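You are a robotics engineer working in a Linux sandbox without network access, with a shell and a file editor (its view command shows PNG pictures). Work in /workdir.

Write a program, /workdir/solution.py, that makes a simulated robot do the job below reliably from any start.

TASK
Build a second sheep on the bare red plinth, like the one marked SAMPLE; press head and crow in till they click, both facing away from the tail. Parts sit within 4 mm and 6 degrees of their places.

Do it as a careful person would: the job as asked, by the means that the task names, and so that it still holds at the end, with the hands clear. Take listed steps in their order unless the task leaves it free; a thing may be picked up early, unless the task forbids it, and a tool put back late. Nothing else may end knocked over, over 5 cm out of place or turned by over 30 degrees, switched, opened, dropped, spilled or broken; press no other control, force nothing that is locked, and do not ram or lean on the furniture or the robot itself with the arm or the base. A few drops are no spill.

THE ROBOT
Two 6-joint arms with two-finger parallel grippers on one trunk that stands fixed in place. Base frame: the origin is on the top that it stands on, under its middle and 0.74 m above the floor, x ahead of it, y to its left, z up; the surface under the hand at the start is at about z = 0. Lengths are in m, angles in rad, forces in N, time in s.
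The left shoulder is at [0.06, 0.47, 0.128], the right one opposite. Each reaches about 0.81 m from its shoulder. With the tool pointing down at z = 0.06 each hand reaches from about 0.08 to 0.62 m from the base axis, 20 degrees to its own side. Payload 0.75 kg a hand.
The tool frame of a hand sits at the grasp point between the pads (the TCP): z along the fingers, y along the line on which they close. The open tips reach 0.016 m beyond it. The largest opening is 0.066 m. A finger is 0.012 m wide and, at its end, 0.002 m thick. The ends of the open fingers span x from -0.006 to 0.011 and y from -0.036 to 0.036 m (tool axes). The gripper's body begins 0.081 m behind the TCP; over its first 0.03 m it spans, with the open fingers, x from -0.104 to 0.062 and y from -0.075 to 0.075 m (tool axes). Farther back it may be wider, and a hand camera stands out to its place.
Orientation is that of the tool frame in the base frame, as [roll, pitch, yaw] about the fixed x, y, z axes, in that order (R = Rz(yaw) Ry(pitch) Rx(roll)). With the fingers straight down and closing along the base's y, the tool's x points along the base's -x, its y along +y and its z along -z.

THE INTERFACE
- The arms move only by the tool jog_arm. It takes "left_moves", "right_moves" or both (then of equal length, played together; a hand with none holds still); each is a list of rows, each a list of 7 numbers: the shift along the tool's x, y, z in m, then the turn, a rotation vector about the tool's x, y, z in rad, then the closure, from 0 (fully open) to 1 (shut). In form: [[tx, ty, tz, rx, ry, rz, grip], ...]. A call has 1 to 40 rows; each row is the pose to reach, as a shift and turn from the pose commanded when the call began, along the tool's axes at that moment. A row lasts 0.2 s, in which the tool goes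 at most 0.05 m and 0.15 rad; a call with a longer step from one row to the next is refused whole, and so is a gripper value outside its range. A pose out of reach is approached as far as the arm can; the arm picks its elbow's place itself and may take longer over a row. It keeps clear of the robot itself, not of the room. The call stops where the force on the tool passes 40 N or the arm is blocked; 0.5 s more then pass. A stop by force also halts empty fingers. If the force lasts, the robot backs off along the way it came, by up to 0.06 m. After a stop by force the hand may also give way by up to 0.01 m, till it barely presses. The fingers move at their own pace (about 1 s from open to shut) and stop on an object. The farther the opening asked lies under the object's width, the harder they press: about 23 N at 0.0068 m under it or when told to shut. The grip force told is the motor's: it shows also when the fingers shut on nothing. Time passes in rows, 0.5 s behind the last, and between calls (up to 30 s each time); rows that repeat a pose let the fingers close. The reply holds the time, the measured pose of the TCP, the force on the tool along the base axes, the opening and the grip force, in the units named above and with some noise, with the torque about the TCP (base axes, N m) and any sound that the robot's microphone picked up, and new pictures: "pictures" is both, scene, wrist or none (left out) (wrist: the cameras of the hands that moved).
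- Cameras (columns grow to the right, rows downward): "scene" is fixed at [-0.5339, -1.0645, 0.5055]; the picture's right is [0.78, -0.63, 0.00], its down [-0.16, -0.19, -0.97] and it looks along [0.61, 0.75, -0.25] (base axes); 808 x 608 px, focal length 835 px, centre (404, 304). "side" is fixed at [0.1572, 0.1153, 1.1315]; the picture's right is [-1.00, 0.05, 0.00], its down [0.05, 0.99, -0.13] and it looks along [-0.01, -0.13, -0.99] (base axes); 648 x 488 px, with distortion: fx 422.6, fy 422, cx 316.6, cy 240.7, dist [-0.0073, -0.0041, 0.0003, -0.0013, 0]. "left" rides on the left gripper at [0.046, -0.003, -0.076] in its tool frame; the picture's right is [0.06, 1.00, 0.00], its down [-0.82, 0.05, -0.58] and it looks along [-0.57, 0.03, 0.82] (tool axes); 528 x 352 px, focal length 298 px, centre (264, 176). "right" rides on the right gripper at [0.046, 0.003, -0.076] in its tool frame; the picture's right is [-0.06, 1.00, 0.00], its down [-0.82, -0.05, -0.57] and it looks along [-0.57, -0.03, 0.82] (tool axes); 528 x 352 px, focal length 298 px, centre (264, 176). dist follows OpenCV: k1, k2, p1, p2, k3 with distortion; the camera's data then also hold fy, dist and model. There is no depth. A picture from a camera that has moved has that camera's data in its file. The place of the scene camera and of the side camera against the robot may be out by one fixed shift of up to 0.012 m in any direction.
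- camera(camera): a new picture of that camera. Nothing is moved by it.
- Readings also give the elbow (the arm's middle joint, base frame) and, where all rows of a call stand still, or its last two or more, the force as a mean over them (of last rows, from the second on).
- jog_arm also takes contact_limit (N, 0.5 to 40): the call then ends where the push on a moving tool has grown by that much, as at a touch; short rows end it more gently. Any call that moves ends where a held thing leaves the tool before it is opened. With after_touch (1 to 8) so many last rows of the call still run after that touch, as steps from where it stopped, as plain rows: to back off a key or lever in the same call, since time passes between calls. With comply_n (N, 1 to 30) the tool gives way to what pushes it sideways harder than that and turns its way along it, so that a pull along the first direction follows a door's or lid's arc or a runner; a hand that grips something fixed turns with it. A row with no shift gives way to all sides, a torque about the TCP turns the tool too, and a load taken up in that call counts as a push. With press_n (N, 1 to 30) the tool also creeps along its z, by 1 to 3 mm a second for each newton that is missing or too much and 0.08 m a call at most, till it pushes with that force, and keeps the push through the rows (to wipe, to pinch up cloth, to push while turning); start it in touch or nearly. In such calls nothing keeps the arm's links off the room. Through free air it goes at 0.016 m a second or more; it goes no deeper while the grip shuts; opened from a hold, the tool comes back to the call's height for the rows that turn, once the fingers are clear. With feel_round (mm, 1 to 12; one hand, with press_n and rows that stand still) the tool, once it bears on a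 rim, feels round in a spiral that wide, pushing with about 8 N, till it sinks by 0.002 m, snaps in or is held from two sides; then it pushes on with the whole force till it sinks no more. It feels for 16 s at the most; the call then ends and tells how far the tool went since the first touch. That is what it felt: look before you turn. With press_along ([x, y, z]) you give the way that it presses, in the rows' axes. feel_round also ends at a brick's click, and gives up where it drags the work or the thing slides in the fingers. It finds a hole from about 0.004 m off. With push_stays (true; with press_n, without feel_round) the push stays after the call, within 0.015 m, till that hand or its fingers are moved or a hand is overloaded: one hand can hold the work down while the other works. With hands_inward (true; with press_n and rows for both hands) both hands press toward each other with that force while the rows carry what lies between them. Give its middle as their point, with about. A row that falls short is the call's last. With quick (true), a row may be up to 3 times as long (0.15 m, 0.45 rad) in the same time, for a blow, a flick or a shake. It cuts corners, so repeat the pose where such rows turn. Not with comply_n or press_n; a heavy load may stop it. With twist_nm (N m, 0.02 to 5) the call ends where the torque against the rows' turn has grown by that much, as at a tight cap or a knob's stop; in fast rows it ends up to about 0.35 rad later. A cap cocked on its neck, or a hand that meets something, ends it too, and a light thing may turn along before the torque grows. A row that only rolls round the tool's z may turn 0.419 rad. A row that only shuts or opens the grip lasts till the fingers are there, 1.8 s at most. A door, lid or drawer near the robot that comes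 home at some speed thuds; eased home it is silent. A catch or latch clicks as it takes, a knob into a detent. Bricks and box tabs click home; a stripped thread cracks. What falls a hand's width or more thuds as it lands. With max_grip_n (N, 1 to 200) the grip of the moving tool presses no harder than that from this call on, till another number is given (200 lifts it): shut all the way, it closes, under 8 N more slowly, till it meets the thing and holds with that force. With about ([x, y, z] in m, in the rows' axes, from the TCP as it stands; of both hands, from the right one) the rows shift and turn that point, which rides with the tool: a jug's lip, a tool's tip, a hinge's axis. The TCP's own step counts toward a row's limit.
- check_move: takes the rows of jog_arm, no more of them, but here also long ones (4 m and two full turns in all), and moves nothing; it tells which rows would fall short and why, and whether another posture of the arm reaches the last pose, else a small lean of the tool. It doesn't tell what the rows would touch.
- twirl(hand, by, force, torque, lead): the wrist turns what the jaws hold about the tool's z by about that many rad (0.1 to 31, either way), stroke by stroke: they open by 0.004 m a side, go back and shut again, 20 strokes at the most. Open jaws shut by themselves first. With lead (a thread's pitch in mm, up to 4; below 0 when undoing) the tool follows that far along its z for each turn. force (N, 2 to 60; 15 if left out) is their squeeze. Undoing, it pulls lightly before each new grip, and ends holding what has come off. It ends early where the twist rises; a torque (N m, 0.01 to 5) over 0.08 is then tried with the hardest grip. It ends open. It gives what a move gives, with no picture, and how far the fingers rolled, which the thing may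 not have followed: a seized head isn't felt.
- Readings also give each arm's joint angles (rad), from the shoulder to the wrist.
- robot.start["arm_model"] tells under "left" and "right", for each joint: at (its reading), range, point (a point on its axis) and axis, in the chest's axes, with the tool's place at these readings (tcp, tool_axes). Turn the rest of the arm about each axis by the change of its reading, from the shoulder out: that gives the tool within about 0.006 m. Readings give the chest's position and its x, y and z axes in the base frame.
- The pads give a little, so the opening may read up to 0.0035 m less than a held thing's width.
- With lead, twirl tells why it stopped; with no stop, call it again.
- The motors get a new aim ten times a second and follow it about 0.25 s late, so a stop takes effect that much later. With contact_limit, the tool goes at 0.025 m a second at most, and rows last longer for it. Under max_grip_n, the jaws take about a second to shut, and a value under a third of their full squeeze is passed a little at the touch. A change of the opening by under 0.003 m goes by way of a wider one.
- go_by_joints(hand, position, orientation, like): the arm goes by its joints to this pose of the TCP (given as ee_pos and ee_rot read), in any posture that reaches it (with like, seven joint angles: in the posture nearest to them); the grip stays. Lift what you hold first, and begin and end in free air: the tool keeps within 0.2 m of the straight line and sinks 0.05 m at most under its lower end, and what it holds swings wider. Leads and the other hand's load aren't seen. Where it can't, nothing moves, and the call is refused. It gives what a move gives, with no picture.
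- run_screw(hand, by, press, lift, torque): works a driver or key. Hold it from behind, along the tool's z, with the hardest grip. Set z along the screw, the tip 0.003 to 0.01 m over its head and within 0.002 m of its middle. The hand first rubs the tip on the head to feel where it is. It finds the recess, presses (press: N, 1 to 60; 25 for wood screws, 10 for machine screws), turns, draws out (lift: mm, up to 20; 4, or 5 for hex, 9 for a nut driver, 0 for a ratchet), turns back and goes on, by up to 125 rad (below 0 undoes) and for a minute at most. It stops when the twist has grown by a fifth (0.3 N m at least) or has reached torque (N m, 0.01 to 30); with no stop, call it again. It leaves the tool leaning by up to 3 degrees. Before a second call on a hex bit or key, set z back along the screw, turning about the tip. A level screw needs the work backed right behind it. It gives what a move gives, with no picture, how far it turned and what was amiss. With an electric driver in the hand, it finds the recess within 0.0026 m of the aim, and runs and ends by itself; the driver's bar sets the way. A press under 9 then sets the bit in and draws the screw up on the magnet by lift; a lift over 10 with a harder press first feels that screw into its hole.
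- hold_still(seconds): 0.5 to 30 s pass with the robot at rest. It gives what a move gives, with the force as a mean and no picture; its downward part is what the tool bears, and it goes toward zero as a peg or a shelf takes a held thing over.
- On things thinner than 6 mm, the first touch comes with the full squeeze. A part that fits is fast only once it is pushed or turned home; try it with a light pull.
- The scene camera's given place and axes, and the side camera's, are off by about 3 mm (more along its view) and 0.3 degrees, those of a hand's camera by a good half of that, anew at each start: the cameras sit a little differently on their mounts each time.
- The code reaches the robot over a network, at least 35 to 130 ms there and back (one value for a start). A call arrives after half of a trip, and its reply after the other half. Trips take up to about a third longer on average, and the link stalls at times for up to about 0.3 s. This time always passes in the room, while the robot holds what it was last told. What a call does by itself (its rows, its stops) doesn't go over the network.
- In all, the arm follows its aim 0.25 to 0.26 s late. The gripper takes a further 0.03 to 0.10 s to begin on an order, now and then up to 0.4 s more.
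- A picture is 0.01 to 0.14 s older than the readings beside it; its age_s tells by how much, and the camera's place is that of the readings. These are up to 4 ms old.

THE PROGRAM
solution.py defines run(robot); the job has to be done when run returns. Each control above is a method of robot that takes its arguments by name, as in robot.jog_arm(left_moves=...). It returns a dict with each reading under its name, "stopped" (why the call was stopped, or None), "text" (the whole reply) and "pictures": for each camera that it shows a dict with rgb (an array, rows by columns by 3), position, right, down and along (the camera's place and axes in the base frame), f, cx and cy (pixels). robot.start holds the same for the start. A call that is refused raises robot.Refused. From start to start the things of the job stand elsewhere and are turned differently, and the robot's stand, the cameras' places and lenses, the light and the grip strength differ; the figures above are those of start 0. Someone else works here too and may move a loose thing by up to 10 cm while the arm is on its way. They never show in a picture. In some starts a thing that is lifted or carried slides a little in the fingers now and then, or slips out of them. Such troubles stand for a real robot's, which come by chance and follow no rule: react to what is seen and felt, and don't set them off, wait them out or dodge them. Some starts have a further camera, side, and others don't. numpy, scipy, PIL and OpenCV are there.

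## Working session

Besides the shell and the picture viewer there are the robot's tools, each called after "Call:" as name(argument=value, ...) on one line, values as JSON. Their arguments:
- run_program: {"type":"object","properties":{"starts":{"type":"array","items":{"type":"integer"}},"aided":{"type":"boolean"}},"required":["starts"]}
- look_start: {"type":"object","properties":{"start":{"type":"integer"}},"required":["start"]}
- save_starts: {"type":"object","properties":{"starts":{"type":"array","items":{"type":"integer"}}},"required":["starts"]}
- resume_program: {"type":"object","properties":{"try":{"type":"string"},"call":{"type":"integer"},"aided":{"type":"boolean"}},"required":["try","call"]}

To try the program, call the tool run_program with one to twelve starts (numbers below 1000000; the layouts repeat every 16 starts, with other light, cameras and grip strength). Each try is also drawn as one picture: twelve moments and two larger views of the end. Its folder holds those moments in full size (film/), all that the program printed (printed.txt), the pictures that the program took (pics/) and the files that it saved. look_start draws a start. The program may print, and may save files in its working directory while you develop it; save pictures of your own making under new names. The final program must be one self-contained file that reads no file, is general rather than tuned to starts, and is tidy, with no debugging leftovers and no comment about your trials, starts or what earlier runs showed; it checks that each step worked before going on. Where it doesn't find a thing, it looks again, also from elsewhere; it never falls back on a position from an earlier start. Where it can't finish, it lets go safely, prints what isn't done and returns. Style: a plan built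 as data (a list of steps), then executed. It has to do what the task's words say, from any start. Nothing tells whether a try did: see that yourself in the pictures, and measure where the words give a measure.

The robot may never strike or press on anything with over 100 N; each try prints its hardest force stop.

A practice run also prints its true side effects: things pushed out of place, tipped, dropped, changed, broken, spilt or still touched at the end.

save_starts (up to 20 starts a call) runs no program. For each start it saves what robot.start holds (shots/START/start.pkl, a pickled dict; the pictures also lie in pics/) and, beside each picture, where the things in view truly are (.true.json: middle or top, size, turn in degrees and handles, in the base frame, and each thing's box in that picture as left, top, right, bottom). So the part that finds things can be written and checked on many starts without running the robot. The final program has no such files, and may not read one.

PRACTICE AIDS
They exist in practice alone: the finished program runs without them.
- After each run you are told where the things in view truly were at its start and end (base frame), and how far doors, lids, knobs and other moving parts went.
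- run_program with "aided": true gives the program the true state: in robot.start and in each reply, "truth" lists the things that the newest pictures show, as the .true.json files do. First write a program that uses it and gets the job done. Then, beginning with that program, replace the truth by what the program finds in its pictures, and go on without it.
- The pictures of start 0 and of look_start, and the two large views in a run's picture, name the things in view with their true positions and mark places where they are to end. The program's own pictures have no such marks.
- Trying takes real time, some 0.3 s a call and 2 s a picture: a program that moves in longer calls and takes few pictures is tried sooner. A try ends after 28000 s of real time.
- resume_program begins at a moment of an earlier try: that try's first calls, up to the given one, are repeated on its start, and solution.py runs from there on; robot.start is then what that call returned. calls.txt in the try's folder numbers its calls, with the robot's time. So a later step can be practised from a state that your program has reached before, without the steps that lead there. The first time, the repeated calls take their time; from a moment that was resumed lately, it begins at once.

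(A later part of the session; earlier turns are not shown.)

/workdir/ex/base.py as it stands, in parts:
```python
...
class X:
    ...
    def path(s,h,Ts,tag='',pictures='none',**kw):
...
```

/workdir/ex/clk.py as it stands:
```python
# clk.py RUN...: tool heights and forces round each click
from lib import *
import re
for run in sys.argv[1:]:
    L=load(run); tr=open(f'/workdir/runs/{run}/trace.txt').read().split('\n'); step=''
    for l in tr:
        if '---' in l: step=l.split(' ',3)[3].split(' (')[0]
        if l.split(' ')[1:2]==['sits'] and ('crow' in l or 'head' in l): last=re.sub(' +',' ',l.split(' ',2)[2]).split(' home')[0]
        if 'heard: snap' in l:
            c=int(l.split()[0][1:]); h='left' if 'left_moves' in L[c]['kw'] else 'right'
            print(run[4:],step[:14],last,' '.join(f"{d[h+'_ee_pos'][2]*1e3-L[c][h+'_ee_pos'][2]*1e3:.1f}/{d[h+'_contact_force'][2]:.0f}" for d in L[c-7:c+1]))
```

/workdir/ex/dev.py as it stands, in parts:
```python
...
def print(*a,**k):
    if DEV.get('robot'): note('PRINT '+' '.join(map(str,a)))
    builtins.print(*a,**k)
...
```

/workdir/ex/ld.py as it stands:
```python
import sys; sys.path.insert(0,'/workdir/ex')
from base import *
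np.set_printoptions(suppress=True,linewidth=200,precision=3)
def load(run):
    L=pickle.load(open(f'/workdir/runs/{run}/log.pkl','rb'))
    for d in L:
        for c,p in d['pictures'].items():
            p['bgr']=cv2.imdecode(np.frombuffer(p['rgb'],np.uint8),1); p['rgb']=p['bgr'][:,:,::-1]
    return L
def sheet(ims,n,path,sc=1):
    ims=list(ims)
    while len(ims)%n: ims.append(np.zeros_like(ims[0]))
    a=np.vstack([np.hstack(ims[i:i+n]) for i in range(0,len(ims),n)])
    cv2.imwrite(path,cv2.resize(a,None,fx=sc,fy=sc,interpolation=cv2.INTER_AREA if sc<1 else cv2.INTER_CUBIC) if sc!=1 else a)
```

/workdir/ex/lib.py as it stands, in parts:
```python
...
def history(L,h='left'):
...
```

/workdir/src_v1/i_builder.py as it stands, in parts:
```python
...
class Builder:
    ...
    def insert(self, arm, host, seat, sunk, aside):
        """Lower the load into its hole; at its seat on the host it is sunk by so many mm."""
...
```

```bash
cd /workdir; sed -i 's/for d in L\[c-7:c+1\]))/for d in L[c-7:c+1] if h+"_ee_pos" in d))/' ex/clk.py;  OMP_NUM_THREADS=1 python ex/clk.py $(cd runs; ls -d 017_* 018_*) | sort -k2,4 -s | cut -c1-190
```

```text
start13 press the crow crow [0.1 0.1 1.2][-0.3 0.4 -2.2] 8.3/5 8.7/6 4.5/6 3.1/5 2.4/4 1.8/7 1.4/7 0.0/11
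start14 press the crow crow [ 0.2 -0.2 1.7][-0.2 0.1 1. ] 39.2/-3 14.6/5 6.1/5 6.8/6 2.4/6 0.6/7 0.0/9
start15 press the crow crow [-0.2 0.2 1.6][-0.1 0.4 -0.8] 37.9/-8 14.1/6 4.7/6 1.9/5 1.2/7 1.3/7 1.3/7 0.0/8
start2 press the crow crow [-0. -0.5 1.1][0.1 0.1 1.1] 37.2/3 13.4/7 5.4/8 1.7/8 1.5/3 1.2/8 0.0/8
start4 press the crow crow [-0.1 0.2 1.6][0.2 0.2 0.3] 44.6/-7 13.0/6 4.6/6 5.6/6 2.9/5 1.2/6 0.0/7
start5 press the crow crow [ 0.1 -0.3 1.2][-0.3 0.1 0.8] 38.0/-6 14.3/4 6.7/4 6.0/2 6.8/4 3.3/5 1.8/4 0.0/8
start8 press the crow crow [-0. -0.1 1.8][-0.3 0.2 -0.8] 38.8/-6 39.5/-6 13.7/5 5.5/5 1.1/7 0.0/9
start32 press the crow crow [ 0.1 -0. 1.3][-0.5 0.5 -0.7] 38.5/-3 15.5/4 5.8/5 5.0/5 1.9/5 1.7/5 0.0/8
start33 press the crow crow [-0.1 0.1 1. ][-0.2 0.5 1. ] 34.6/2 13.1/6 4.9/6 2.4/6 1.1/6 0.9/6 0.0/7
start35 press the crow crow [-0. -0.3 1. ][-0.2 0.6 -0.8] 35.9/-2 12.7/8 4.3/7 1.7/8 1.5/9 1.2/9 0.0/9
start36 press the crow crow [0. 0. 1.][-0.4 0.5 1.4] 12.5/6 6.5/4 5.4/2 5.4/4 1.6/4 1.3/5 0.9/6 0.0/8
start39 press the crow crow [-0.2 -0.2 0.9][-0.3 0.1 -0.1] 27.9/-7 13.9/6 5.8/6 5.5/0 1.3/7 1.4/7 0.9/8 0.0/8
start40 press the crow crow [-0. 0.5 1.8][ 0.1 0.5 -0.5] 37.1/-5 18.0/5 6.8/5 5.6/6 1.9/6 1.0/7 0.0/16
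start41 press the crow crow [-0.2 -0.4 2. ][0. 0.2 0.7] 38.3/-5 18.9/4 9.1/4 6.6/5 3.8/4 3.1/5 1.9/5 0.0/10
start42 press the crow crow [-0. -0. 0.7][ 0.4 0. -1.1] 38.7/-5 14.1/5 5.7/5 6.0/5 5.8/5 1.6/6 1.0/8 0.0/18
start43 press the crow crow [-0.1 0. 1.2][-0.4 0.3 -0.4] 36.0/-3 11.2/4 4.9/6 5.4/6 4.2/5 4.4/5 0.0/9
start44 press the crow crow [ 0. -0.2 1.3][-0.1 0.2 1.1] 36.5/-6 39.4/-6 15.8/5 5.9/4 3.5/3 1.8/4 0.0/16
start46 press the crow crow [-0. 0. 0.7][-0.5 0.4 -0.9] 34.7/-4 15.0/6 5.9/6 6.3/6 2.1/5 0.9/8 0.0/16
start1 press the head head [-0. -0.4 5.5][0.6 0.1 1.9] 9.4/6 7.3/5 5.5/7 4.9/12 4.9/9 4.8/11 4.7/11 0.0/14
start12 press the head head [-0.2 0.3 4.2][-0.6 0.2 -2.5] 40.2/0 14.4/4 7.4/4 5.1/9 4.4/13 1.7/12 0.0/14
start13 press the head head [-0. 0. 5.][0.1 0. 0.2] 17.3/7 9.0/6 7.0/6 4.8/7 4.6/8 4.2/7 4.0/10 0.0/13
start14 press the head head [-0.4 0.1 4.6][-0.1 0.3 1.8] 17.0/5 8.4/3 5.5/6 4.3/13 3.8/15 4.0/12 1.9/13 0.0/18
start15 press the head head [-0.4 0.2 6. ][-0.3 -0.5 -1.6] 5.0/13 4.6/13 4.3/15 4.1/16 3.9/16 3.4/18 1.5/14 0.0/17
start2 press the head head [-0.3 -0.5 5.1][ 0.8 -0.1 -0.8] 5.2/12 5.3/3 5.7/8 5.3/7 5.3/6 5.0/11 5.3/11 0.0/13
start4 press the head head [ 0.1 -0.1 6.8][-0. -0. 1.5] 7.1/4 5.1/12 5.6/7 4.7/8 4.4/10 2.1/13 1.6/10 0.0/12
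start5 press the head head [ 0.1 -0. 4.5][0.1 0.4 1.7] 7.0/5 5.6/6 5.4/8 4.2/14 4.2/5 4.2/10 3.2/12 0.0/14
start8 press the head head [-0.3 0.2 6.1][-0.2 1.3 1.7] 12.5/4 10.1/4 6.5/5 5.4/6 5.6/7 5.5/8 3.3/10 0.0/13
start32 press the head head [-0.3 0.2 5.4][ 0.2 -0.5 0.5] 8.8/4 6.5/4 6.4/6 6.2/8 6.1/10 3.8/16 2.4/10 0.0/14
start33 press the head head [ 0. -0.1 4.4][0.1 0.2 1. ] 5.5/5 5.2/7 5.3/9 4.6/14 4.6/10 4.0/16 3.4/19 0.0/12
start35 press the head head [-0.2 0.3 5.6][ 0. -0.7 0.1] 5.1/10 4.7/9 4.8/9 1.2/5 1.3/10 1.0/9 0.5/13 0.0/12
start36 press the head head [-0.2 0.1 6.2][-0. -0.5 2.4] 7.5/3 7.3/8 7.0/8 7.1/8 6.5/10 5.8/11 5.7/12 0.0/11
start38 press the head head [0.1 0.1 5. ][ 0.2 -1. 1.1] 16.3/8 9.1/3 6.0/6 5.2/8 5.2/8 5.0/9 4.9/-1 0.0/13
start39 press the head head [-0. -0.4 4.6][-0.1 1.2 1. ] 6.1/7 5.8/8 5.2/12 2.6/12 2.5/8 2.2/11 2.2/11 0.0/15
start40 press the head head [-0.7 0.1 6.2][ 0.3 -0.5 0.6] 7.2/4 5.8/5 5.8/6 4.5/12 4.4/10 4.4/11 2.9/17 0.0/12
start41 press the head head [-0.2 -0.2 6.2][ 0.6 -0. -0.5] 7.6/5 5.5/5 5.6/6 4.7/9 4.2/10 4.0/15 3.8/10 0.0/11
start42 press the head head [-0.2 0.1 5.2][-0.3 -0.3 0.6] 9.4/6 6.7/5 5.7/5 5.2/8 5.1/8 2.6/9 2.3/11 0.0/12
start43 press the head head [-0.7 -0. 6.5][ 0.6 -0.5 -0.5] 9.5/2 7.4/5 6.1/7 6.0/8 5.9/10 3.9/16 4.2/10 0.0/15
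start44 press the head head [-0.3 0.1 5.8][-0.3 0. -0.9] 9.9/4 5.9/8 5.3/11 5.2/5 4.6/12 3.9/16 3.8/11 0.0/15
start46 press the head head [-0.2 0.2 5.1][-0.3 1.5 1.1] 16.9/5 9.4/6 5.0/6 3.9/10 3.4/12 2.9/14 2.7/17 0.0/13
start1 turn the crow  crow [ 0.3 -0.2 2. ][ 0.1 -0. 15.6] 9.8/5 2.3/5 -0.6/0 1.2/4 1.1/5 0.0/4
start12 turn the crow  crow [0.3 0.1 2.5][ -0.1 -0.4 -13.1] 46.0/-2 13.4/3 1.9/4 0.6/2 0.0/-4
start38 turn the crow  crow [0.3 0.4 1.1][ 0.4 0.1 -38.3] 4.0/5 4.5/5 2.6/5 0.6/0 0.7/5 0.0/6
```

```bash
cd /workdir; awk '/put the body in place \(call/{f=1} f' runs/018_start39/trace.txt | cut -c1-150 | grep -v "search [a-z]* -$" | head -120
```

```text
c212 --- 9 put the body in place (call 212)
c212 grip body 0.2s left cost 0.69 w57/66 at [ 0.  0. 35.] slope 0 tilt 0
c215 body s=0.87/165 m=0.89 [ 0.   0.1 -0.1] [-1.1  0.5  0.1]
c220 body s=0.79/150 m=0.92 [-0.   0.2 -0.2] [-0.3  0.2 -0.5]
c223 grasped body gap 55.1
c225 body* s=0.79/141 m=0.92 [-0.7 -0.1  0.2] [-0.1 -1.1  0.4]
c226 PRINT put the body in place: the left arm was stopped: stopped in row 5 (left hand): the held thing left the tool; the commanded pose is now the 
c226 --- 10 recover (call 226)
c230 --- 11 put the body in place (call 230)
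c232 search block s=0.50/65 m=0.70 at [308. -72.  12.] tilt 0
c240 search sample s=0.62/58 m=0.69 at [549.  94.  97.] tilt 0
c242 search block s=0.56/78 m=0.70 at [307. -72.  12.] tilt 0
c244 search body s=0.47/51 m=0.36 at [188.  85.  59.] tilt 117
c248 search body s=0.62/194 m=0.42 at [195.  89.  26.] tilt 88
c248 grip body 0.3s left cost 0.76 w60/66 at [-8. -4. 30.] slope 90 tilt 3
c251 body s=0.67/294 m=0.37 [-0.6 -0.1 -0.2] [ 0.6 -1.1 -0.6]
c257 body s=0.64/61 m=0.00 [-0.2 -0.1  0.6] [ 0.  -0.2 -0.3]
c258 grasped body gap 59.5
c260 body* s=0.53/48 m=0.00 [-0.8 -0.2 -0.5] [-0.1 -0.7 -0.1]
c260 body* s=0.54/48 m=0.00 [-1.2 -0.2 -0.5] [-0.2 -0.9 -0.2]
c262 body* s=0.41/30 m=0.00 [-0.  -0.4 -0.4] [0.2 0.  0.2]
c262 body* s=0.42/30 m=0.00 [-0.  -0.7 -0.8] [ 0.4 -0.2  0.3]
c269 lower goal 9 got 8.5 F[-0.  2.  2.]
c278 lower goal -1 got 0.7 F[-1.  8.  8.]
c284 plinth s=0.88/87 m=0.00 [ 0.1 -0.1  0.4] [-0.7  1.5  0.5]
c284 body s=0.39/40 m=0.00 [-0.6  0.6 -6.7] [ 0.1 -0.   0.1]
c284 PRINT put the body in place: the body is not where it was
c284 --- 12 recover (call 284)
c287 --- 13 put the body in place (call 287)
c293 search body s=0.40/51 m=0.35 at [380.  55. 100.] tilt 15
c295 search block s=0.56/51 m=0.67 at [308. -72.  12.] tilt 0
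c305 search block s=0.59/82 m=0.70 at [308. -73.  12.] tilt 0
c335 PRINT put the body in place: the body can't be found
c335 --- 14 recover (call 335)
c336 --- 15 put the body in place (call 336)
c338 search block s=0.64/59 m=0.70 at [308. -72.  12.] tilt 0
c340 search sample s=0.59/195 m=0.75 at [548.  94.  97.] tilt 0
c342 search body s=0.53/96 m=0.40 at [385.  70.  92.] tilt 98
c346 search sample s=0.59/52 m=0.50 at [548.  94.  97.] tilt 0
c348 search sample s=0.57/51 m=0.46 at [548.  94.  97.] tilt 0
c350 search block s=0.54/52 m=0.62 at [308. -72.  12.] tilt 0
c350 search body s=0.39/85 m=0.38 at [383.  54. 107.] tilt 145
c370 search block s=0.55/52 m=0.67 at [307. -72.  12.] tilt 0
c388 PRINT put the body in place: the body can't be found
c388 --- 16 recover (call 388)
c389 --- 17 put the body in place (call 389)
c391 search block s=0.61/57 m=0.70 at [308. -72.  12.] tilt 0
c395 search body s=0.57/99 m=0.44 at [397.  56.  97.] tilt 148
c401 search plinth s=0.47/122 m=0.53 at [389.  61.  20.] tilt 0
c403 search sample s=0.49/57 m=0.61 at [549.  94.  97.] tilt 0
c403 search body s=0.38/56 m=0.28 at [404.  66. 103.] tilt 127
c439 PRINT put the body in place: the body can't be found
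c439 --- 18 recover (call 439)
c443 --- 19 put the body in place (call 443)
c444 PRINT put the body in place: the left arm was stopped: stopped in row 6 (left hand): the force on the tool passed its limit at 40 N (the readings
c444 --- 20 recover (call 444)
c446 PRINT put the body in place: the left arm was stopped: stopped in row 5 (left hand): the force on the tool passed its limit at 40 N (the readings
c446 --- 21 recover (call 446)
c448 PRINT put the body in place: the left arm was stopped: stopped in row 5 (left hand): the force on the tool passed its limit at 40 N (the readings
c448 --- 22 recover (call 448)
c452 --- 23 put the body in place (call 452)
c454 search block s=0.58/60 m=0.70 at [308. -73.  12.] tilt 0
c458 search block s=0.53/66 m=0.70 at [308. -73.  12.] tilt 0
c460 search sample s=0.54/142 m=0.62 at [548.  93.  97.] tilt 0
c460 search block s=0.60/52 m=0.65 at [308. -73.  12.] tilt 0
c485 search plinth s=0.57/68 m=0.40 at [388.  63.  20.] tilt 0
c492 PRINT put the body in place: the body can't be found
c492 --- 24 recover (call 492)
c493 --- 25 put the body in place (call 493)
c499 search block s=0.63/67 m=0.68 at [307. -73.  12.] tilt 0
c499 search body s=0.77/115 m=0.39 at [386.  65. 112.] tilt 18
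c501 search block s=0.63/60 m=0.68 at [308. -72.  12.] tilt 0
c503 search body s=0.89/289 m=0.90 at [390.  55. 116.] tilt 0
c503 grip body 0.4s left cost 0.64 w57/66 at [ 0.  0. 35.] slope 0 tilt 0
c506 body s=0.90/458 m=0.94 [ 0.1  0.2 -0. ] [-0.8  0.4 -0.9]
c511 body s=0.81/151 m=0.92 [ 0.1 -0.4 -0. ] [ 0.5  0.4 -0. ]
c512 grasped body gap 55.1
c514 body* s=0.87/155 m=0.92 [-0.2  0.  -0.1] [ 1.  -0.6  0.1]
c516 plinth s=0.85/78 m=0.12 [0.1 0.  0.2] [2.2 0.4 0.9]
c516 body* s=0.85/152 m=0.91 [-0.1  0.  -0.1] [ 0.  -0.1  0. ]
c526 lower goal 9 got 8.9 F[ 12. -17.   3.]
c537 lower goal -1 got -0.0 F[ 3. -2. 16.]
c543 plinth s=0.90/89 m=0.00 [-0.1  0.  -0.6] [-0.5  0.9 -0.4]
c543 body s=0.88/107 m=0.71 [-0.6 -0.3  0.5] [0.3 0.4 1.2]
c543 sits body [0. 0. 0.][0. 0. 0.] home=True
c543 --- 26 put the head in place (call 543)
c547 search head s=0.79/156 m=0.73 at [200. -75.  11.] tilt 67
c547 grip head 3.1s left cost 1.63 w22/36 at [-1. -1.  9.] slope 70 tilt 12
c550 head s=0.79/244 m=0.75 [-0.1 -0.1 -0. ] [ 0.   0.3 -0. ]
c556 head s=0.75/142 m=0.71 [ 0.2 -0.   0.1] [ 0.  -0.1  0.6]
c557 grasped head gap 20.2
c559 head* s=0.82/138 m=0.89 [ 0.1  0.8 -0.2] [0.1 0.2 0.3]
c561 plinth s=0.89/91 m=0.71 [ 0.  -0.  -1.1] [ 0.4 -1.3  0.7]
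c561 head* s=0.46/60 m=0.30 [-3.   1.5 -0.9] [-0.1  0.1 -1.5]
c561 head* s=0.49/63 m=0.32 [-3.1  1.5 -0.9] [ 0.   0.1 -1.6]
c563 body s=0.87/76 m=0.76 [ 0.  -0.   1.2] [ 0.3 -1.4  0.8]
c563 head* s=0.34/42 m=0.33 [-0.   0.6  3.5] [0.2 0.  1.8]
c563 head* s=0.32/36 m=0.44 [-7.1 11.8  4.4] [-1.6 -0.9  1.4]
c572 lower goal 8 got 17.0 F[-1.  2. 11.]
c572 PRINT put the head in place: the head did not enter its hole
c572 --- 27 recover (call 572)
c573 --- 28 put the head in place (call 573)
c575 plinth s=0.90/87 m=0.67 [ 0.   0.  -1.1] [ 0.1 -1.  -0.7]
c575 head* s=0.40/44 m=0.36 [-4.   2.3  2. ] [-0.7 -0.4 -1.3]
c575 head* s=0.37/40 m=0.39 [-4.3  2.8  1.9] [-0.7 -0.4 -1.3]
c577 body s=0.87/76 m=0.72 [0.  0.  0.7] [ 0.2 -0.7  0.6]
c577 head* s=0.34/45 m=0.34 [ 0.8 -1.  -1.2] [0.5 0.6 1.3]
c577 head* s=0.28/34 m=0.32 [-5.2  2.9  2.7] [-0.3 -1.  -1.4]
c591 lower goal 8 got 8.4 F[ 3.  2. 12.]
c591 lower goal 5.5 got 8.4 F[ 3.  2. 12.]
c596 body s=0.69/97 m=0.68 [0. 0. 1.] [-0.1 -0.2  0.2]
c596 head s=0.81/80 m=0.78 [-1.   1.7 -0.3] [ 0.2 -0.3  0. ]
c596 sits head [0.3 0.2 5.5][-2.1  0.5 89.6] home=False
c596 --- 29 turn the head away from the tail (call 596)
c599 body s=0.92/126 m=0.67 [-0.  -0.1  0.3] [ 0.2  1.  -0.8]
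c606 head s=0.89/142 m=0.85 [-0.5 -0.3 -1.1] [ 0.   0.6 -0.9]
c607 grasped head gap 24.3
c608 head* s=0.85/79 m=0.88 [-0.1 -0.3 -1.1] [0.1 0.1 0. ]
c615 lower goal 5.5 got 4.8 F[ 4. -4.  9.]
c620 body s=0.89/125 m=0.67 [-0.   0.  -1.6] [-0.2 -0.7  0.3]
```

View /workdir/runs/018_start39/film.png

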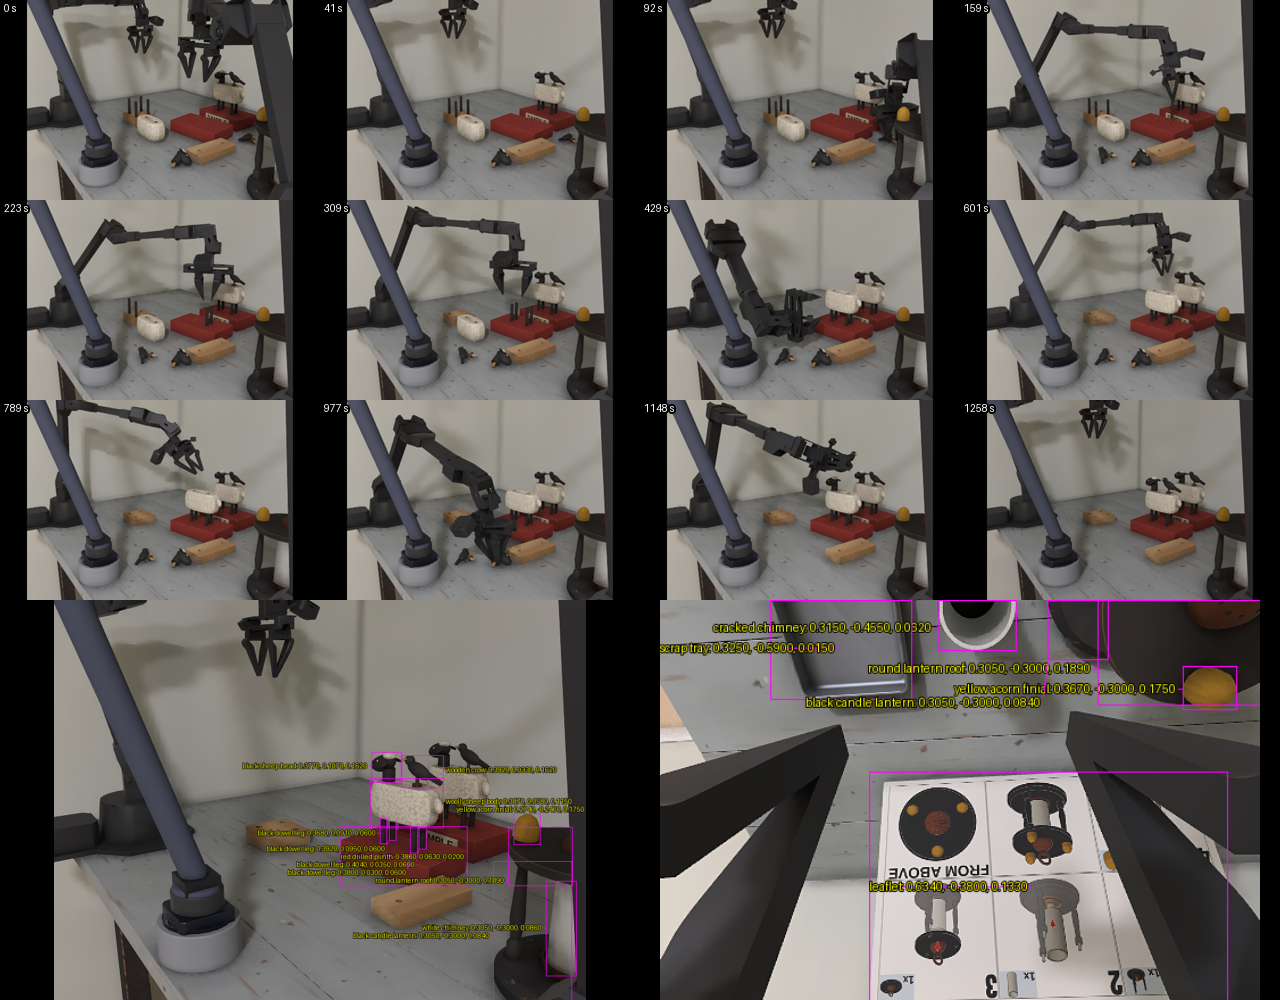

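```bash
cd /workdir; cat ex/rp.py ex/zf.py; sed -n 49,80p ex/lib.py; OMP_NUM_THREADS=1 python ex/hq.py 018_start39 436 453 | cut -c1-200; cat src/d_vision.py
```

```text
# rp.py RUN first_call last_call [max pictures]: replays a run with the present code and draws the fits between the calls
from lib import *
import io,contextlib,os
if os.path.exists('/workdir/v/a.png'): os.remove('/workdir/v/a.png')
exec(open('/workdir/ex/dev.py').read())
run_,lo,hi=sys.argv[1],int(sys.argv[2]),int(sys.argv[3]); R=DEV['robot']=Replayer(load(run_)); ims=[]; last={}
def sheet_of(v):
    if id(v) not in last:
        last[id(v)]=len(ims); im=(255*np.clip(v.rgb*.6,0,1)**.7).astype(np.uint8)[:,:,::-1].copy(); ims.append(im); KEEP.append(v)
        cv2.putText(im,f'c{R.i}',(3,345),0,.5,(255,255,0),1)
    return ims[last[id(v)]]
def show(W,thing,f):
    if not lo<=R.i<=hi: return
    for s in f.sightings:
        v=s.view
        if s is not f.sightings[-1] and (id(v) not in last or (id(v),thing.name) in last): continue
        im=sheet_of(v); last[id(v),thing.name]=1; e=contour(W.whole(thing),s.T,v,[(o,inv(v.T)@P) for o,P in W.others(thing,v)])
        if len(e.points):
            o,w=find_edges(v,e,2)
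            for u,a,b in zip(e.pixels,o,w): cv2.circle(im,tuple(np.rint(u*8).astype(int)),6,(0,255,0) if b>.3 and abs(a)<1.3 else (0,0,255),-1,cv2.LINE_AA,3)
KEEP=[]; _a=World.accept; _tr=Builder.track
def acc(W,t,f): show(W,t,f); _a(W,t,f)
World.accept=acc
def tr(B,t,views,*a,**k):
    try: return _tr(B,t,views,*a,**k)
    except Setback: show(B.world,t,B.world.refit(t,views,*(a or (3,4)))); raise
Builder.track=tr
def _sn(v,B,arm):
    if R.i>hi: raise SystemExit
    if lo<=R.i: sheet_of(v)
wrap_(Builder,'snap',_sn)
C=pickle.load(open(f'/workdir/runs/{run_}/checks.pkl','rb')); base=C[0][0]
k=max(i for i in C if C[i][0]-base<=lo)
B=thaw(C[k][2],R); R.i=C[k][0]-base; R.arms=B.arms; R.last=B.left.reply
try:
    with contextlib.redirect_stdout(io.StringIO()):
        if C[k][1]=='recover': B.recover()
        execute(B,plan_for(B))
except SystemExit: pass
except Exception as e: traceback.print_exc(limit=-3)
DEV['robot']=None
print('\n'.join(t for t in TRACE if lo<=int(t.split()[0][1:])<=hi))
n=int(sys.argv[4]) if len(sys.argv)>4 else 9
if ims: sheet(ims[-n:],min(3,len(ims[-n:])),'/workdir/v/a.png')
# zf.py NAME RUN:lo-hi ... : replays and draws, enlarged, the fits of one thing (searches and tracked fits)
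from lib import *
import io,contextlib,os
if os.path.exists('/workdir/v/a.png'): os.remove('/workdir/v/a.png')
exec(open('/workdir/ex/dev.py').read())
name=sys.argv[1]; ims=[]; S={}
def zoom(W,thing,f,tag):
    R=DEV['robot']
    if thing.name!=name or not S['lo']<=R.i<=S['hi']: return
    for s in f.sightings:
        v=s.view; e=contour(W.whole(thing),s.T,v,[(o,inv(v.T)@P) for o,P in W.others(thing,v)])
        if not len(e.points): continue
        o,w=find_edges(v,e,2); c=(e.pixels.min(0)+e.pixels.max(0))/2; size=max(60,np.ptp(e.pixels,axis=0).max()+24); sc=380/size
        M=np.array([[sc,0,190-sc*c[0]],[0,sc,190-sc*c[1]]]); im=(255*np.clip(v.rgb*.6,0,1)**.7).astype(np.uint8)[:,:,::-1]
        im=cv2.warpAffine(np.ascontiguousarray(im),M,(380,380),flags=cv2.INTER_CUBIC)
        for u,n,a,b in zip(e.pixels,e.normals,o,w):
            col=(0,255,0) if b>.7 and abs(a)<1.3 else (0,255,255) if b>.1 and abs(a)<1.3 else (255,0,255) if b>.1 else (0,0,255)
            cv2.circle(im,tuple(np.rint((M[:,:2]@u+M[:,2])*8).astype(int)),12,col,-1,cv2.LINE_AA,3)
        cv2.putText(im,f"{S['run'][4:]} c{R.i} {tag} {f.support:.2f}",(3,372),0,.5,(255,255,0),1); ims.append(im)
_s=World.search; _r=World.refit
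def se(W,t,*a,**k):
    f=_s(W,t,*a,**k)
    if f: zoom(W,t,f,'search')
    return f
def re_(W,t,*a,starts=1,**k):
    f=_r(W,t,*a,starts=starts,**k)
    if starts>1: zoom(W,t,f,'track')
    return f
World.search=se; World.refit=re_
def _sn(v,B,arm):
    if DEV['robot'].i>S['hi']: raise SystemExit
wrap_(Builder,'snap',_sn)
for a in sys.argv[2:]:
    S['run'],r=a.split(':'); S['lo'],S['hi']=map(int,(r+'-'+r).split('-')[:2]); R=DEV['robot']=Replayer(load(S['run'])); TRACE.clear()
    C=pickle.load(open(f"/workdir/runs/{S['run']}/checks.pkl",'rb')); base=C[0][0]; k=max(i for i in C if C[i][0]-base<=S['lo'])
    B=thaw(C[k][2],R); R.i=C[k][0]-base; R.arms=B.arms; R.last=B.left.reply
    try:
        with contextlib.redirect_stdout(io.StringIO()):
            if C[k][1]=='recover': B.recover()
            execute(B,plan_for(B))
    except SystemExit: pass
    except Exception as e: traceback.print_exc(limit=-3)
    DEV['robot']=None; print('\n'.join(t for t in TRACE if S['lo']<=int(t.split()[0][1:])<=S['hi'] and name in t))
if ims: sheet(ims[-12:],min(4,len(ims)),'/workdir/v/a.png')
class Replayer:
    class Refused(Exception): pass
    def __init__(s,L): s.L=L; s.start=s.last=L[0]; s.i=0; s.note=None; s.arms=[]
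    def save(s): pass
    log=property(lambda s: range(s.i+1))
    def camera(s,camera):
        while True:
            s.i+=1
            if s.i>=len(s.L): raise SystemExit('log ends')
            d=s.L[s.i]
            if d['call']=='camera': return d
            s.last=d
            for a in s.arms: a.read(d)
    def __getattr__(s,name):
        def f(**kw):
            if s.i+1>=len(s.L): raise SystemExit('log ends')
            if s.L[s.i+1]['call']!='camera': s.i+=1; s.last=s.L[s.i]
            return s.last
        return f
_ai=Arm.__init__
def _ai2(self,robot,hand):
    _ai(self,robot,hand)
    if isinstance(robot,Replayer): robot.arms.append(self)
Arm.__init__=_ai2
438 16 cmd [201.5 503.6 200.4] at [114.9 467.1 247.7] q-c [  22.41    1.04   -3.37  -14.12   33.71 -219.06] F [4. 4. 4.] gap 66.0  
440 1 cmd [201.5 503.6 200.4] at [114.8 466.9 247.6] q-c [  22.37    1.     -3.33  -14.15   33.71 -219.12] F [4. 4. 3.] gap 66.0  
441 40 cmd [178.8 496.3 225.6] at [114.7 466.7 247.5] q-c [  4.49   2.87   0.11  -2.16  23.7  -31.62] F [3. 4. 2.] gap 66.0  
442 35 cmd [127.7 483.4 280.5] at [114.3 466.8 247.3] q-c [ -1.36  -4.49   9.04  -1.34  -4.27 -88.38] F [4. 1. 3.] gap 66.0  
443 1 cmd [127.7 483.4 280.5] at [114.2 467.  247.2] q-c [ -1.04  -4.51   9.08  -1.35  -4.26 -88.3 ] F [4. 1. 2.] gap 66.0  
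444 19 cmd [110.4 551.  217.4] at [110.4 551.  217.4] q-c [0. 0. 0. 0. 0. 0.] F [ 2. -2.  1.] gap 66.0 stopped in row 6 (left hand): the force on the tool passed its limit at 40 N (the readings are fr
445 1 cmd [110.4 551.  217.4] at [110.3 551.  217.4] q-c [ 0.02 -0.02  0.01  0.01  0.    0.02] F [ 1.  0. -2.] gap 66.0  
446 5 cmd [120.5 548.6 237.4] at [120.5 548.6 237.4] q-c [0. 0. 0. 0. 0. 0.] F [ 6. -5.  8.] gap 66.0 stopped in row 5 (left hand): the force on the tool passed its limit at 40 N (the readings are fro
447 1 cmd [120.5 548.6 237.4] at [120.2 548.5 236.9] q-c [ 0.   -0.06  0.14  0.03 -0.09  0.05] F [ 6. -2.  6.] gap 66.0  
448 5 cmd [128.7 546.9 254.5] at [128.7 546.9 254.5] q-c [0. 0. 0. 0. 0. 0.] F [ 4. -3.  7.] gap 66.0 stopped in row 5 (left hand): the force on the tool passed its limit at 40 N (the readings are fro
449 1 cmd [128.7 546.9 254.5] at [128.6 546.9 254.3] q-c [ 0.02 -0.01  0.05  0.01 -0.04  0.02] F [4. 0. 5.] gap 66.0  
450 5 cmd [147.3 559.2 286.3] at [132.3 546.1 262.6] q-c [ 0.01 -3.74  7.54 -0.5  -3.39  0.15] F [-12. -17. -13.] gap 66.0  
451 0 cmd [132.3 546.1 265.2] at [132.6 546.1 262.5] q-c [ 0.06  0.58  0.48 -0.11 -0.06 -0.09] F [-0. -2.  1.] gap 66.0  
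452 1 cmd [132.3 546.1 265.2] at [132.6 546.2 262.5] q-c [-0.04  0.5   0.48 -0.02 -0.13 -0.1 ] F [-0.  0.  1.] gap 66.0  
453 20 cmd [389.3  93.1 219.9] at [389.2  99.9 210.6] q-c [ 0.47 -0.08  1.34  0.28  0.04  0.24] F [-7.  8. -1.] gap 66.0  


# ------------------------------------------------------------------ vision
# Colours are measured against the grey of the table: lightness, log(R/G), log(G/B).

COLOURS = {
    "black": ((-1, 0.55), (-0.25, 0.22), (-0.3, 0.24)),
    "hole": ((-1, 0.55), (-9, 9), (-9, 9)),
    "red": ((0.1, 9), (0.52, 9), (-0.3, 0.4)),
    "wood": ((0.25, 9), (0.08, 0.42), (0.15, 0.6)),
    "brown": ((0.08, 0.7), (0.16, 0.55), (0.07, 0.55)),
    "yellow": ((0.3, 9), (0.04, 0.45), (0.22, 9)),
    "wool": ((0.68, 9), (0.015, 0.14), (0.02, 0.2)),
    "pale": ((0.45, 9), (-0.2, 0.3), (-0.2, 0.27)),
    "dull": ((-1, 0.85), (-0.25, 0.22), (-0.3, 0.24)),
}
DARK = ("black", "hole")
SOFTNESS = {"wool": (0.1, 0.014, 0.016)}
GAZE = unit(np.array([0, -0.12, 1]))


def likeness(colour, rgb):
    logs = np.log(np.maximum(rgb, 0) + 0.03)
    features = rgb.mean(-1), logs[..., 0] - logs[..., 1], logs[..., 1] - logs[..., 2]
    like = 1
    for value, (low, high), soft in zip(features, COLOURS[colour], SOFTNESS.get(colour, (0.06, 0.04, 0.04))):
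        like = like * np.clip(0.5 + np.minimum(value - low, high - value) / (4 * soft), 0, 1)
    return like


class View:
    """A picture, balanced on the table's grey, with the camera's pose T."""

    def __init__(self, picture, T, grey=None):
        self.T, self.f = T, picture["f"]
        self.centre = np.array([picture["cx"], picture["cy"]]) - 0.5
        raw = np.asarray(picture["rgb"], np.float32)[..., :3]
        self.size = np.array(raw.shape[1::-1])
        self.grey = self.table_grey(raw, grey)
        self.rgb = raw / self.grey
        self.smooth = cv2.GaussianBlur(self.rgb, (0, 0), 0.7)
        self.free = np.ones(raw.shape[:2], np.uint8)
        self.maps, self.doubt = {}, None

    @staticmethod
    def table_grey(raw, known):
        pixels = cv2.blur(raw, (3, 3))[::4, ::4].reshape(-1, 3) + 1
        light, tint = pixels.mean(1), np.diff(np.log(pixels))
        typical = np.zeros(2) if known is None else np.diff(np.log(known))
        bright = light > 0.45 * np.percentile(light, 90)
        for width in (0.25, 0.12, 0.06) if known is None else (0.06,):
            plain = bright & (np.abs(tint - typical).max(1) < width)
            if plain.sum() < 300:
                return np.full(3, 130, np.float32) if known is None else known
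            typical = np.median(tint[plain], axis=0)
        return np.median(pixels[plain], axis=0).astype(np.float32)

    def project(self, points):
        """Pixels of points given in the camera's frame."""
        return points[..., :2] / np.maximum(points[..., 2:], 0.002) * self.f + self.centre

    @property
    def line(self):
        return self.T[:3, :3] @ GAZE

    def read(self, image, pixels):
        """Nearest values of a one-channel image; 0 outside the picture."""
        inside = ((pixels > 0) & (pixels < self.size - 1)).all(-1)
        u = np.rint(pixels * inside[..., None]).astype(np.intp)
        return image[u[..., 1], u[..., 0]] * inside

    def paint(self, image, solid, T, value):
        """Fill in the outline of a solid whose pose in the camera's frame is T."""
        points = apply(T, solid.points)
        if points[:, 2].min() > 0.002:
            outline = cv2.convexHull(self.project(points).clip(-4000, 4000).astype(np.float32))
            cv2.fillConvexPoly(image, np.rint(outline * 8).astype(np.int32), value, shift=3)

    def like(self, colour):
        if colour not in self.maps:
            self.maps[colour] = likeness(colour, self.smooth).astype(np.float32)
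        return self.maps[colour]


@dataclass
class Edges:
    """Contour samples: model points, outward normals and places in the picture, colours."""
    points: np.ndarray
    normals: np.ndarray
    pixels: np.ndarray
    colours: np.ndarray


def contour(shape, T, view, others=()):
    """The visible colour borders of a shape whose pose in the camera's frame is T."""
    found = []
    for solid in shape.solids:
        seen = apply(T, solid.points)
        if solid.colour == "other" or seen[:, 2].min() < 0.01:
            continue
        uv = view.project(seen)
        ring = cv2.convexHull(uv.astype(np.float32), returnPoints=False)[:, 0]
        sides = uv[np.roll(ring, -1)] - uv[ring]
        ends = np.r_[0, norm(sides).cumsum()]
        n = int(np.clip(ends[-1] / 3.5, 6, 220))
        along = (np.arange(n) + 0.5) / n * ends[-1]
        k = np.searchsorted(ends, along) - 1
        t = ((along - ends[k]) / (ends[k + 1] - ends[k]))[:, None]
        points = solid.points[ring[k]] * (1 - t) + solid.points[np.roll(ring, -1)[k]] * t
        found.append((points, unit(sides[k, ::-1] * [1, -1]), np.full(n, solid.colour, "U8")))
    if not found:
        return Edges(np.zeros((0, 3)), np.zeros((0, 2)), np.zeros((0, 2)), np.zeros(0, "U8"))
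    points, normals, colours = (np.concatenate(c) for c in zip(*found))
    seen = apply(T, points)
    pixels = view.project(seen)
    keep = np.ones(len(points), bool)
    for step in (-2, 3):
        keep &= view.read(view.free, pixels + step * normals) > 0
    beyond = np.c_[(pixels + 2 * normals - view.centre) / view.f, np.ones(len(points))] * 3
    for owner, place in [(shape, T), *others]:
        back = inv(place)
        for solid in owner.solids:
            if solid.colour != "hole":
                keep[keep] = ~solid.hides(back[:3, 3], apply(back, seen[keep]))
            same = keep & ((colours == solid.colour) | np.isin(colours, DARK) & (solid.colour in DARK))
            keep[same] = ~solid.hides(back[:3, 3], apply(back, beyond[same]))
    return Edges(points[keep], normals[keep], pixels[keep], colours[keep])


def find_edges(view, edges, reach):
    """For each sample the offset of the matching edge along its normal, and its strength."""
    steps = np.arange(-reach - 4, reach + 2.6, 0.5)
    grid = (edges.pixels[:, None] + steps[:, None] * edges.normals[:, None]).astype(np.float32)
    line = cv2.remap(view.smooth, grid, None, cv2.INTER_LINEAR, borderMode=cv2.BORDER_REPLICATE)
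    deeper, inside, outside = line[:, :-11], line[:, 3:-8], line[:, 11:]
    after, before = line[:, 8:-3], line[:, 6:-5]
    sharp, fits = norm(after - before) / 3 ** 0.5, np.zeros(inside.shape[:2])
    for colour in set(edges.colours):
        k = edges.colours == colour
        fits[k] = likeness(colour, inside[k])
        if colour in DARK:
            sharp[k] = (after[k].max(-1) - before[k].max(-1)).clip(0)
            fits[k] = np.maximum.reduce([fits[k], likeness(colour, deeper[k]), 0.6 * likeness("dull", inside[k])])
        elif colour == "wool":
            fits[k] = np.maximum(fits[k], 0.5 * likeness("pale", deeper[k]))
        else:
            fits[k] *= 1 - 0.8 * likeness(colour, outside[k])
    steps = steps[7:-4]
    strength = (fits * sharp / (0.3 + np.minimum(inside.mean(-1), outside.mean(-1))))[:, 1:-1]
    strength *= (sharp[:, 1:-1] >= sharp[:, :-2]) & (sharp[:, 1:-1] > sharp[:, 2:])
    strength *= view.read(view.free, grid[:, 8:-5])
    best = (np.sqrt(strength) * np.exp(-0.5 * (steps[1:-1] / reach) ** 2)).argmax(1)
    rows = np.arange(len(best))
    a, b, c = (sharp[rows, best + i] for i in range(3))
    offset = steps[best + 1] + 0.25 * ((c - a) / np.maximum(2 * b - a - c, 1e-6)).clip(-1, 1)
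    return offset, np.clip(strength[rows, best] / 0.06 - 0.3, 0, 1)


def edge_equations(shape, T, view, reach, others=()):
    """Normal equations for a nudge of T; also the samples' colours and how well each fits."""
    edges = contour(shape, T, view, others)
    if len(edges.points) < 4:
        return np.zeros((6, 6)), np.zeros(6), edges.colours, np.zeros(len(edges.colours))
    offset, weight = find_edges(view, edges, reach)
    seen = apply(T, edges.points)
    push = np.c_[edges.normals, -(edges.normals * seen[:, :2]).sum(1) / seen[:, 2]] * view.f / seen[:, 2:]
    push = push @ T[:3, :3]
    J = np.c_[np.cross(edges.points, push), push]
    matches = weight * (np.abs(offset) < 1.3)
    weight = weight / (1 + (offset / (0.25 * reach)) ** 2) / (0.6 + 0.25 * reach) ** 2
    # The whole outline may look a little fat or thin, which says nothing of its distance.
    swelling = 0.2 + 0.25 * MM * view.f / seen[:, 2].mean()
    common = J.T @ weight / (weight.sum() + swelling ** -2)
    H = J.T @ (J * weight[:, None]) - np.outer(common, J.T @ weight)
    return H, J.T @ (weight * offset) - common * (weight @ offset), edges.colours, matches


def spread(degrees, millimetres):
    """A 6 x 6 covariance of a nudge."""
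    return np.diag(np.r_[np.ones(3) * degrees * DEG, np.ones(3) * millimetres * MM] ** 2)


def carry(T):
    """Takes a nudge of A to the equal nudge of A @ T."""
    R, p = T[:3, :3].T, T[:3, 3]
    return np.block([[R, np.zeros((3, 3))], [-R @ np.cross(np.eye(3), p), R]])


def level_spread(T, degrees, millimetres):
    """The covariance of a nudge of T, given along the base's axes."""
    A = carry(pose(T[:3, :3]))
    return A @ spread(np.array(degrees), np.array(millimetres)) @ A.T


@dataclass
class Sighting:
    """A thing's pose in the frame of one view's camera, and what the edges there say of it."""
    view: View
    T: np.ndarray
    H: np.ndarray
    g: np.ndarray
    colours: np.ndarray
    matches: np.ndarray


@dataclass
class Fit:
    T: np.ndarray
    covariance: np.ndarray
    sightings: list

    def matched(self, colour=None):
        return sum(s.matches[(s.colours == colour) | (colour is None)].sum() for s in self.sightings)

    def share(self, colour=None):
        samples = sum(((s.colours == colour) | (colour is None)).sum() for s in self.sightings)
        return self.matched(colour) / (samples + 6)

    @property
    def support(self):
        return self.share()

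    @property
    def merit(self):
        return self.support * self.matched() ** 0.5


def fit_pose(shape, T, views, doubt, reaches=(10, 6, 4, 3, 2, 2), others=(), first=None):
    """Refine the pose T of a shape on its edges in some views; doubt is T's covariance."""
    start, T = T, T if first is None else first
    own, prior = [np.zeros(6) for _ in views], np.linalg.inv(doubt)
    for reach in reaches:
        H, g = prior.copy(), prior @ between(T, start)
        sightings, gains = [], []
        for view, extra in zip(views, own):
            back = inv(view.T)
            seen = nudge(back @ T, extra)
            s = Sighting(view, seen, *edge_equations(shape, seen, view, reach, [(o, back @ P) for o, P in others]))
            A = carry(back @ T)
            K = np.linalg.inv(s.H + np.linalg.inv(A @ view.doubt @ A.T))
            pull = s.g + s.H @ extra
            H, g = H + s.H - s.H @ K @ s.H, g + pull - s.H @ K @ pull
            sightings.append(s)
            gains.append((K, pull))
        step = np.linalg.solve(H, g)
        own = [K @ (pull - s.H @ step) for s, (K, pull) in zip(sightings, gains)]
        T = nudge(T, step)
    for s, extra in zip(sightings, own):
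        seen = nudge(inv(s.view.T) @ T, extra)
        s.T, s.g = seen, s.g - s.H @ between(s.T, seen)
    return Fit(T, np.linalg.inv(H), sightings)


def colour_scores(skin, Rs, ps, views, maps):
    """For many poses: the picture area whose colour they explain, less the area they get wrong."""
    points, normals, kinds = skin
    total = np.zeros(len(Rs))
    for view, layers in zip(views, maps):
        R = (view.T[:3, :3].T @ Rs).transpose(0, 2, 1).astype(np.float32)
        seen = points @ R + ((ps - view.T[:3, 3]) @ view.T[:3, :3]).astype(np.float32)[:, None]
        depth = seen[..., 2].clip(0.03)
        area = (-np.einsum("nmk,nmk->nm", normals @ R, seen)).clip(0) / depth ** 3
        u, v = ((seen[..., k] / depth * view.f + view.centre[k] + 0.5).clip(0, view.size[k] - 1).astype(np.intp)
                for k in (0, 1))
        total += (area * layers[kinds, v, u]).sum(1)
    return total


def propose(shape, colour, views, masks, orientations, allowed, floor_at, rng):
    """Distinct poses at which the shape's colours lie on those in the views.

    With floor_at the shape may lie in any way and on other things; without, it stands on the bench.
    """
    points, normals, colours = shape.skin(shape.radius / 8)
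    keep = np.isin(colours, list(COLOURS))
    names, kinds = np.unique(colours[keep], return_inverse=True)
    skin = points[keep].astype(np.float32), normals[keep].astype(np.float32), kinds
    maps = [np.array([(2 * view.like(name) - 1) * mask for name in names]) for view, mask in zip(views, masks)]
    view = views[-1]
    rows, columns = np.nonzero((view.like(colour) > 0.6) * masks[-1])
    if len(rows) < 60:
        return []
    picks = rng.integers(len(rows), size=len(orientations))
    rays = np.c_[(np.c_[columns, rows][picks] - view.centre) / view.f, np.ones(len(picks))] @ view.T[:3, :3].T
    anchors = np.einsum("nij,nj->ni", orientations, rng.choice(points[colours == colour], len(picks)))

    def places(heights):
        reach = (heights + anchors[:, 2] - view.T[2, 3]) / rays[:, 2].clip(max=-0.05)
        return view.T[:3, 3] + reach[:, None] * rays - anchors

    lifts = np.zeros(len(picks))
    if floor_at:
        lifts = -(orientations[:, 2] @ shape.points[::3].T).min(1)
        lifts[::2] += floor_at(places(lifts + 0.03))[::2]
    ps = places(lifts)
    Rs, ps = orientations[allowed(ps)], ps[allowed(ps)]
    turning, shifting, count = ((1, 1, 1), (1, 1, 0.7), 6) if floor_at else ((0, 0, 1), (1, 1, 0), 3)
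    for kept, size in ((4 * count, 1), (3 * count, 0.7), (2 * count, 0.45), (2 * count, 0.3), (count, 0)):
        if not len(Rs):
            return []
        scores = np.concatenate([colour_scores(skin, Rs[k:k + 1000], ps[k:k + 1000], views, maps)
                                 for k in range(0, len(Rs), 1000)])
        middles, best = ps + Rs @ shape.middle, []
        while len(best) < kept and scores.max() > 0:
            k = scores.argmax()
            best.append(k)
            alike = (norm(middles - middles[k]) < 0.4 * shape.radius) & ((Rs * Rs[k]).sum((1, 2)) > 2.7)
            scores[alike] = 0
        if size == 0 or not best:
            return [pose(Rs[k], ps[k]) for k in best]
        jitter = rng.normal(size=(len(best) * 50, 6)) * size
        jitter[::50] = 0
        Rs = turn(jitter[:, :3] * turning * 0.2) @ Rs[best].repeat(50, 0)
        ps = middles[best].repeat(50, 0) + jitter[:, 3:] * shifting * 0.1 * shape.radius - Rs @ shape.middle
```

```bash
cd /workdir; OMP_NUM_THREADS=1 python - <<'E'
import sys; sys.path.insert(0,'ex')
from lib import *
L=load('018_start39')
for i in (436,438,440,441,444): print(i,L[i]['call'],L[i]['stopped'],L[i]['text'][:420].replace('\n',' | '),'\n')
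for i,c,q,d in history(L,'left'):
    if 432<=i<=444: print(i,np.degrees(c).round(),np.degrees(q).round(),np.degrees(d['left_joint angles']).round())
import glob,os,re
from collections import Counter
K=Counter()
for r in glob.glob('runs/01[678]_*'):
    for d in load(os.path.basename(r)):
        if d['call']=='jog_arm': K[re.sub(r'[-\d.]+','#',d['text'].split('\n')[0])[:150]]+=1
for k,v in K.most_common(): print(v,k)
E
```

```text
436 camera None taken 

438 jog_arm None time: 767.9 | left_ee_pos: [0.1149, 0.4671, 0.2477] | left_ee_rot: [2.595, -0.204, -1.052] | left_contact_force: [4.2, 4.1, 3.8] | left_torque: [0.24, -0.25, 0.11] | left_finger_gap: 0.066 | left_finger_force: 0.0 | left_joint angles: [-0.552, -0.707, 0.0, 2.21, 0.194, 2.189, 1.548] | left_elbow: [-0.067, 0.3919, 0.3951] | left hand out of reach, approached as far as the arm can: row 1 (row 1: joint 5 at its end (1 is at the shoulder) 

440 jog_arm None time: 768.9 | left_ee_pos: [0.1148, 0.4669, 0.2476] | left_ee_rot: [2.595, -0.204, -1.052] | left_contact_force: [3.6, 3.5, 2.8] | left_mean force: [3.79, 3.08, 3.24] | left_torque: [0.22, -0.2, 0.07] | left_finger_gap: 0.066 | left_finger_force: 0.0 | left_joint angles: [-0.552, -0.707, 0.0, 2.211, 0.194, 2.189, 1.548] | left_elbow: [-0.067, 0.3919, 0.3951] | right_ee_pos: [0.3322, -0.4703, 0.3202] | right_ee_rot: [-3.133, -0.009, -3.103 

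441 jog_arm None time: 769.8 | left_ee_pos: [0.1147, 0.4667, 0.2475] | left_ee_rot: [2.595, -0.204, -1.054] | left_contact_force: [2.8, 4.0, 1.8] | left_torque: [0.16, -0.17, 0.06] | left_finger_gap: 0.066 | left_finger_force: 0.1 | left_joint angles: [-0.55, -0.707, 0.0, 2.211, 0.195, 2.189, 1.548] | left_elbow: [-0.067, 0.3919, 0.3951] | left hand out of reach, approached as far as the arm can: row 1 (row 1: joint 5 at its end (1 is at the shoulder) 

444 jog_arm stopped in row 6 (left hand): the force on the tool passed its limit at 40 N (the readings are from after the stop); the commanded pose is now the measured one time: 776.0 | left_ee_pos: [0.1104, 0.551, 0.2174] | left_ee_rot: [3.066, 0.613, 0.335] | left_contact_force: [2.4, -1.6, 1.2] | left_torque: [0.58, -0.34, -0.13] | left_finger_gap: 0.066 | left_finger_force: 0.1 | left_joint angles: [-0.714, -0.51, 0.0, 2.21, -0.159, 2.039, 2.759] | left_elbow: [-0.0109, 0.408, 0.419] | right_ee_pos: [0.3326, -0.4706, 0.3202] | right_ee_rot: [-3.135, -0.009, -3.105] | right_contact_force: [-1.5, 0.1, -1. 

432 [  -6.   -9.  111.   -7.   39. -165.] [  39.  -57.  145.   -5.  102. -175.] [-39. -57.   0. 145.   5. 102. 175.]
434 [-14. -14.  85.   3. 108. -12.] [ 33. -41. 127. -10. 125. -91.] [-33. -41.   0. 127.  10. 125.  91.]
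438 [  9. -41. 130.   3.  92. 130.] [ 32. -40. 127. -11. 125. -89.] [-32. -41.   0. 127.  11. 125.  89.]
440 [  9. -41. 130.   3.  92. 130.] [ 32. -40. 127. -11. 125. -89.] [-32. -41.   0. 127.  11. 125.  89.]
441 [ 27. -43. 127.  -9. 102. -57.] [ 31. -40. 127. -11. 125. -89.] [-32. -41.   0. 127.  11. 125.  89.]
442 [ 34. -36. 118. -10. 130. -87.] [  32.  -40.  127.  -11.  125. -175.] [-32. -41.   0. 127.  11. 125. 175.]
443 [ 34. -36. 118. -10. 130. -87.] [  33.  -41.  127.  -11.  126. -175.] [-33. -41.   0. 127.  11. 125. 175.]
444 [  41.  -29.  127.    9.  117. -158.] [  41.  -29.  127.    9.  117. -158.] [-41. -29.   0. 127.  -9. 117. 158.]
11066 time: #
```

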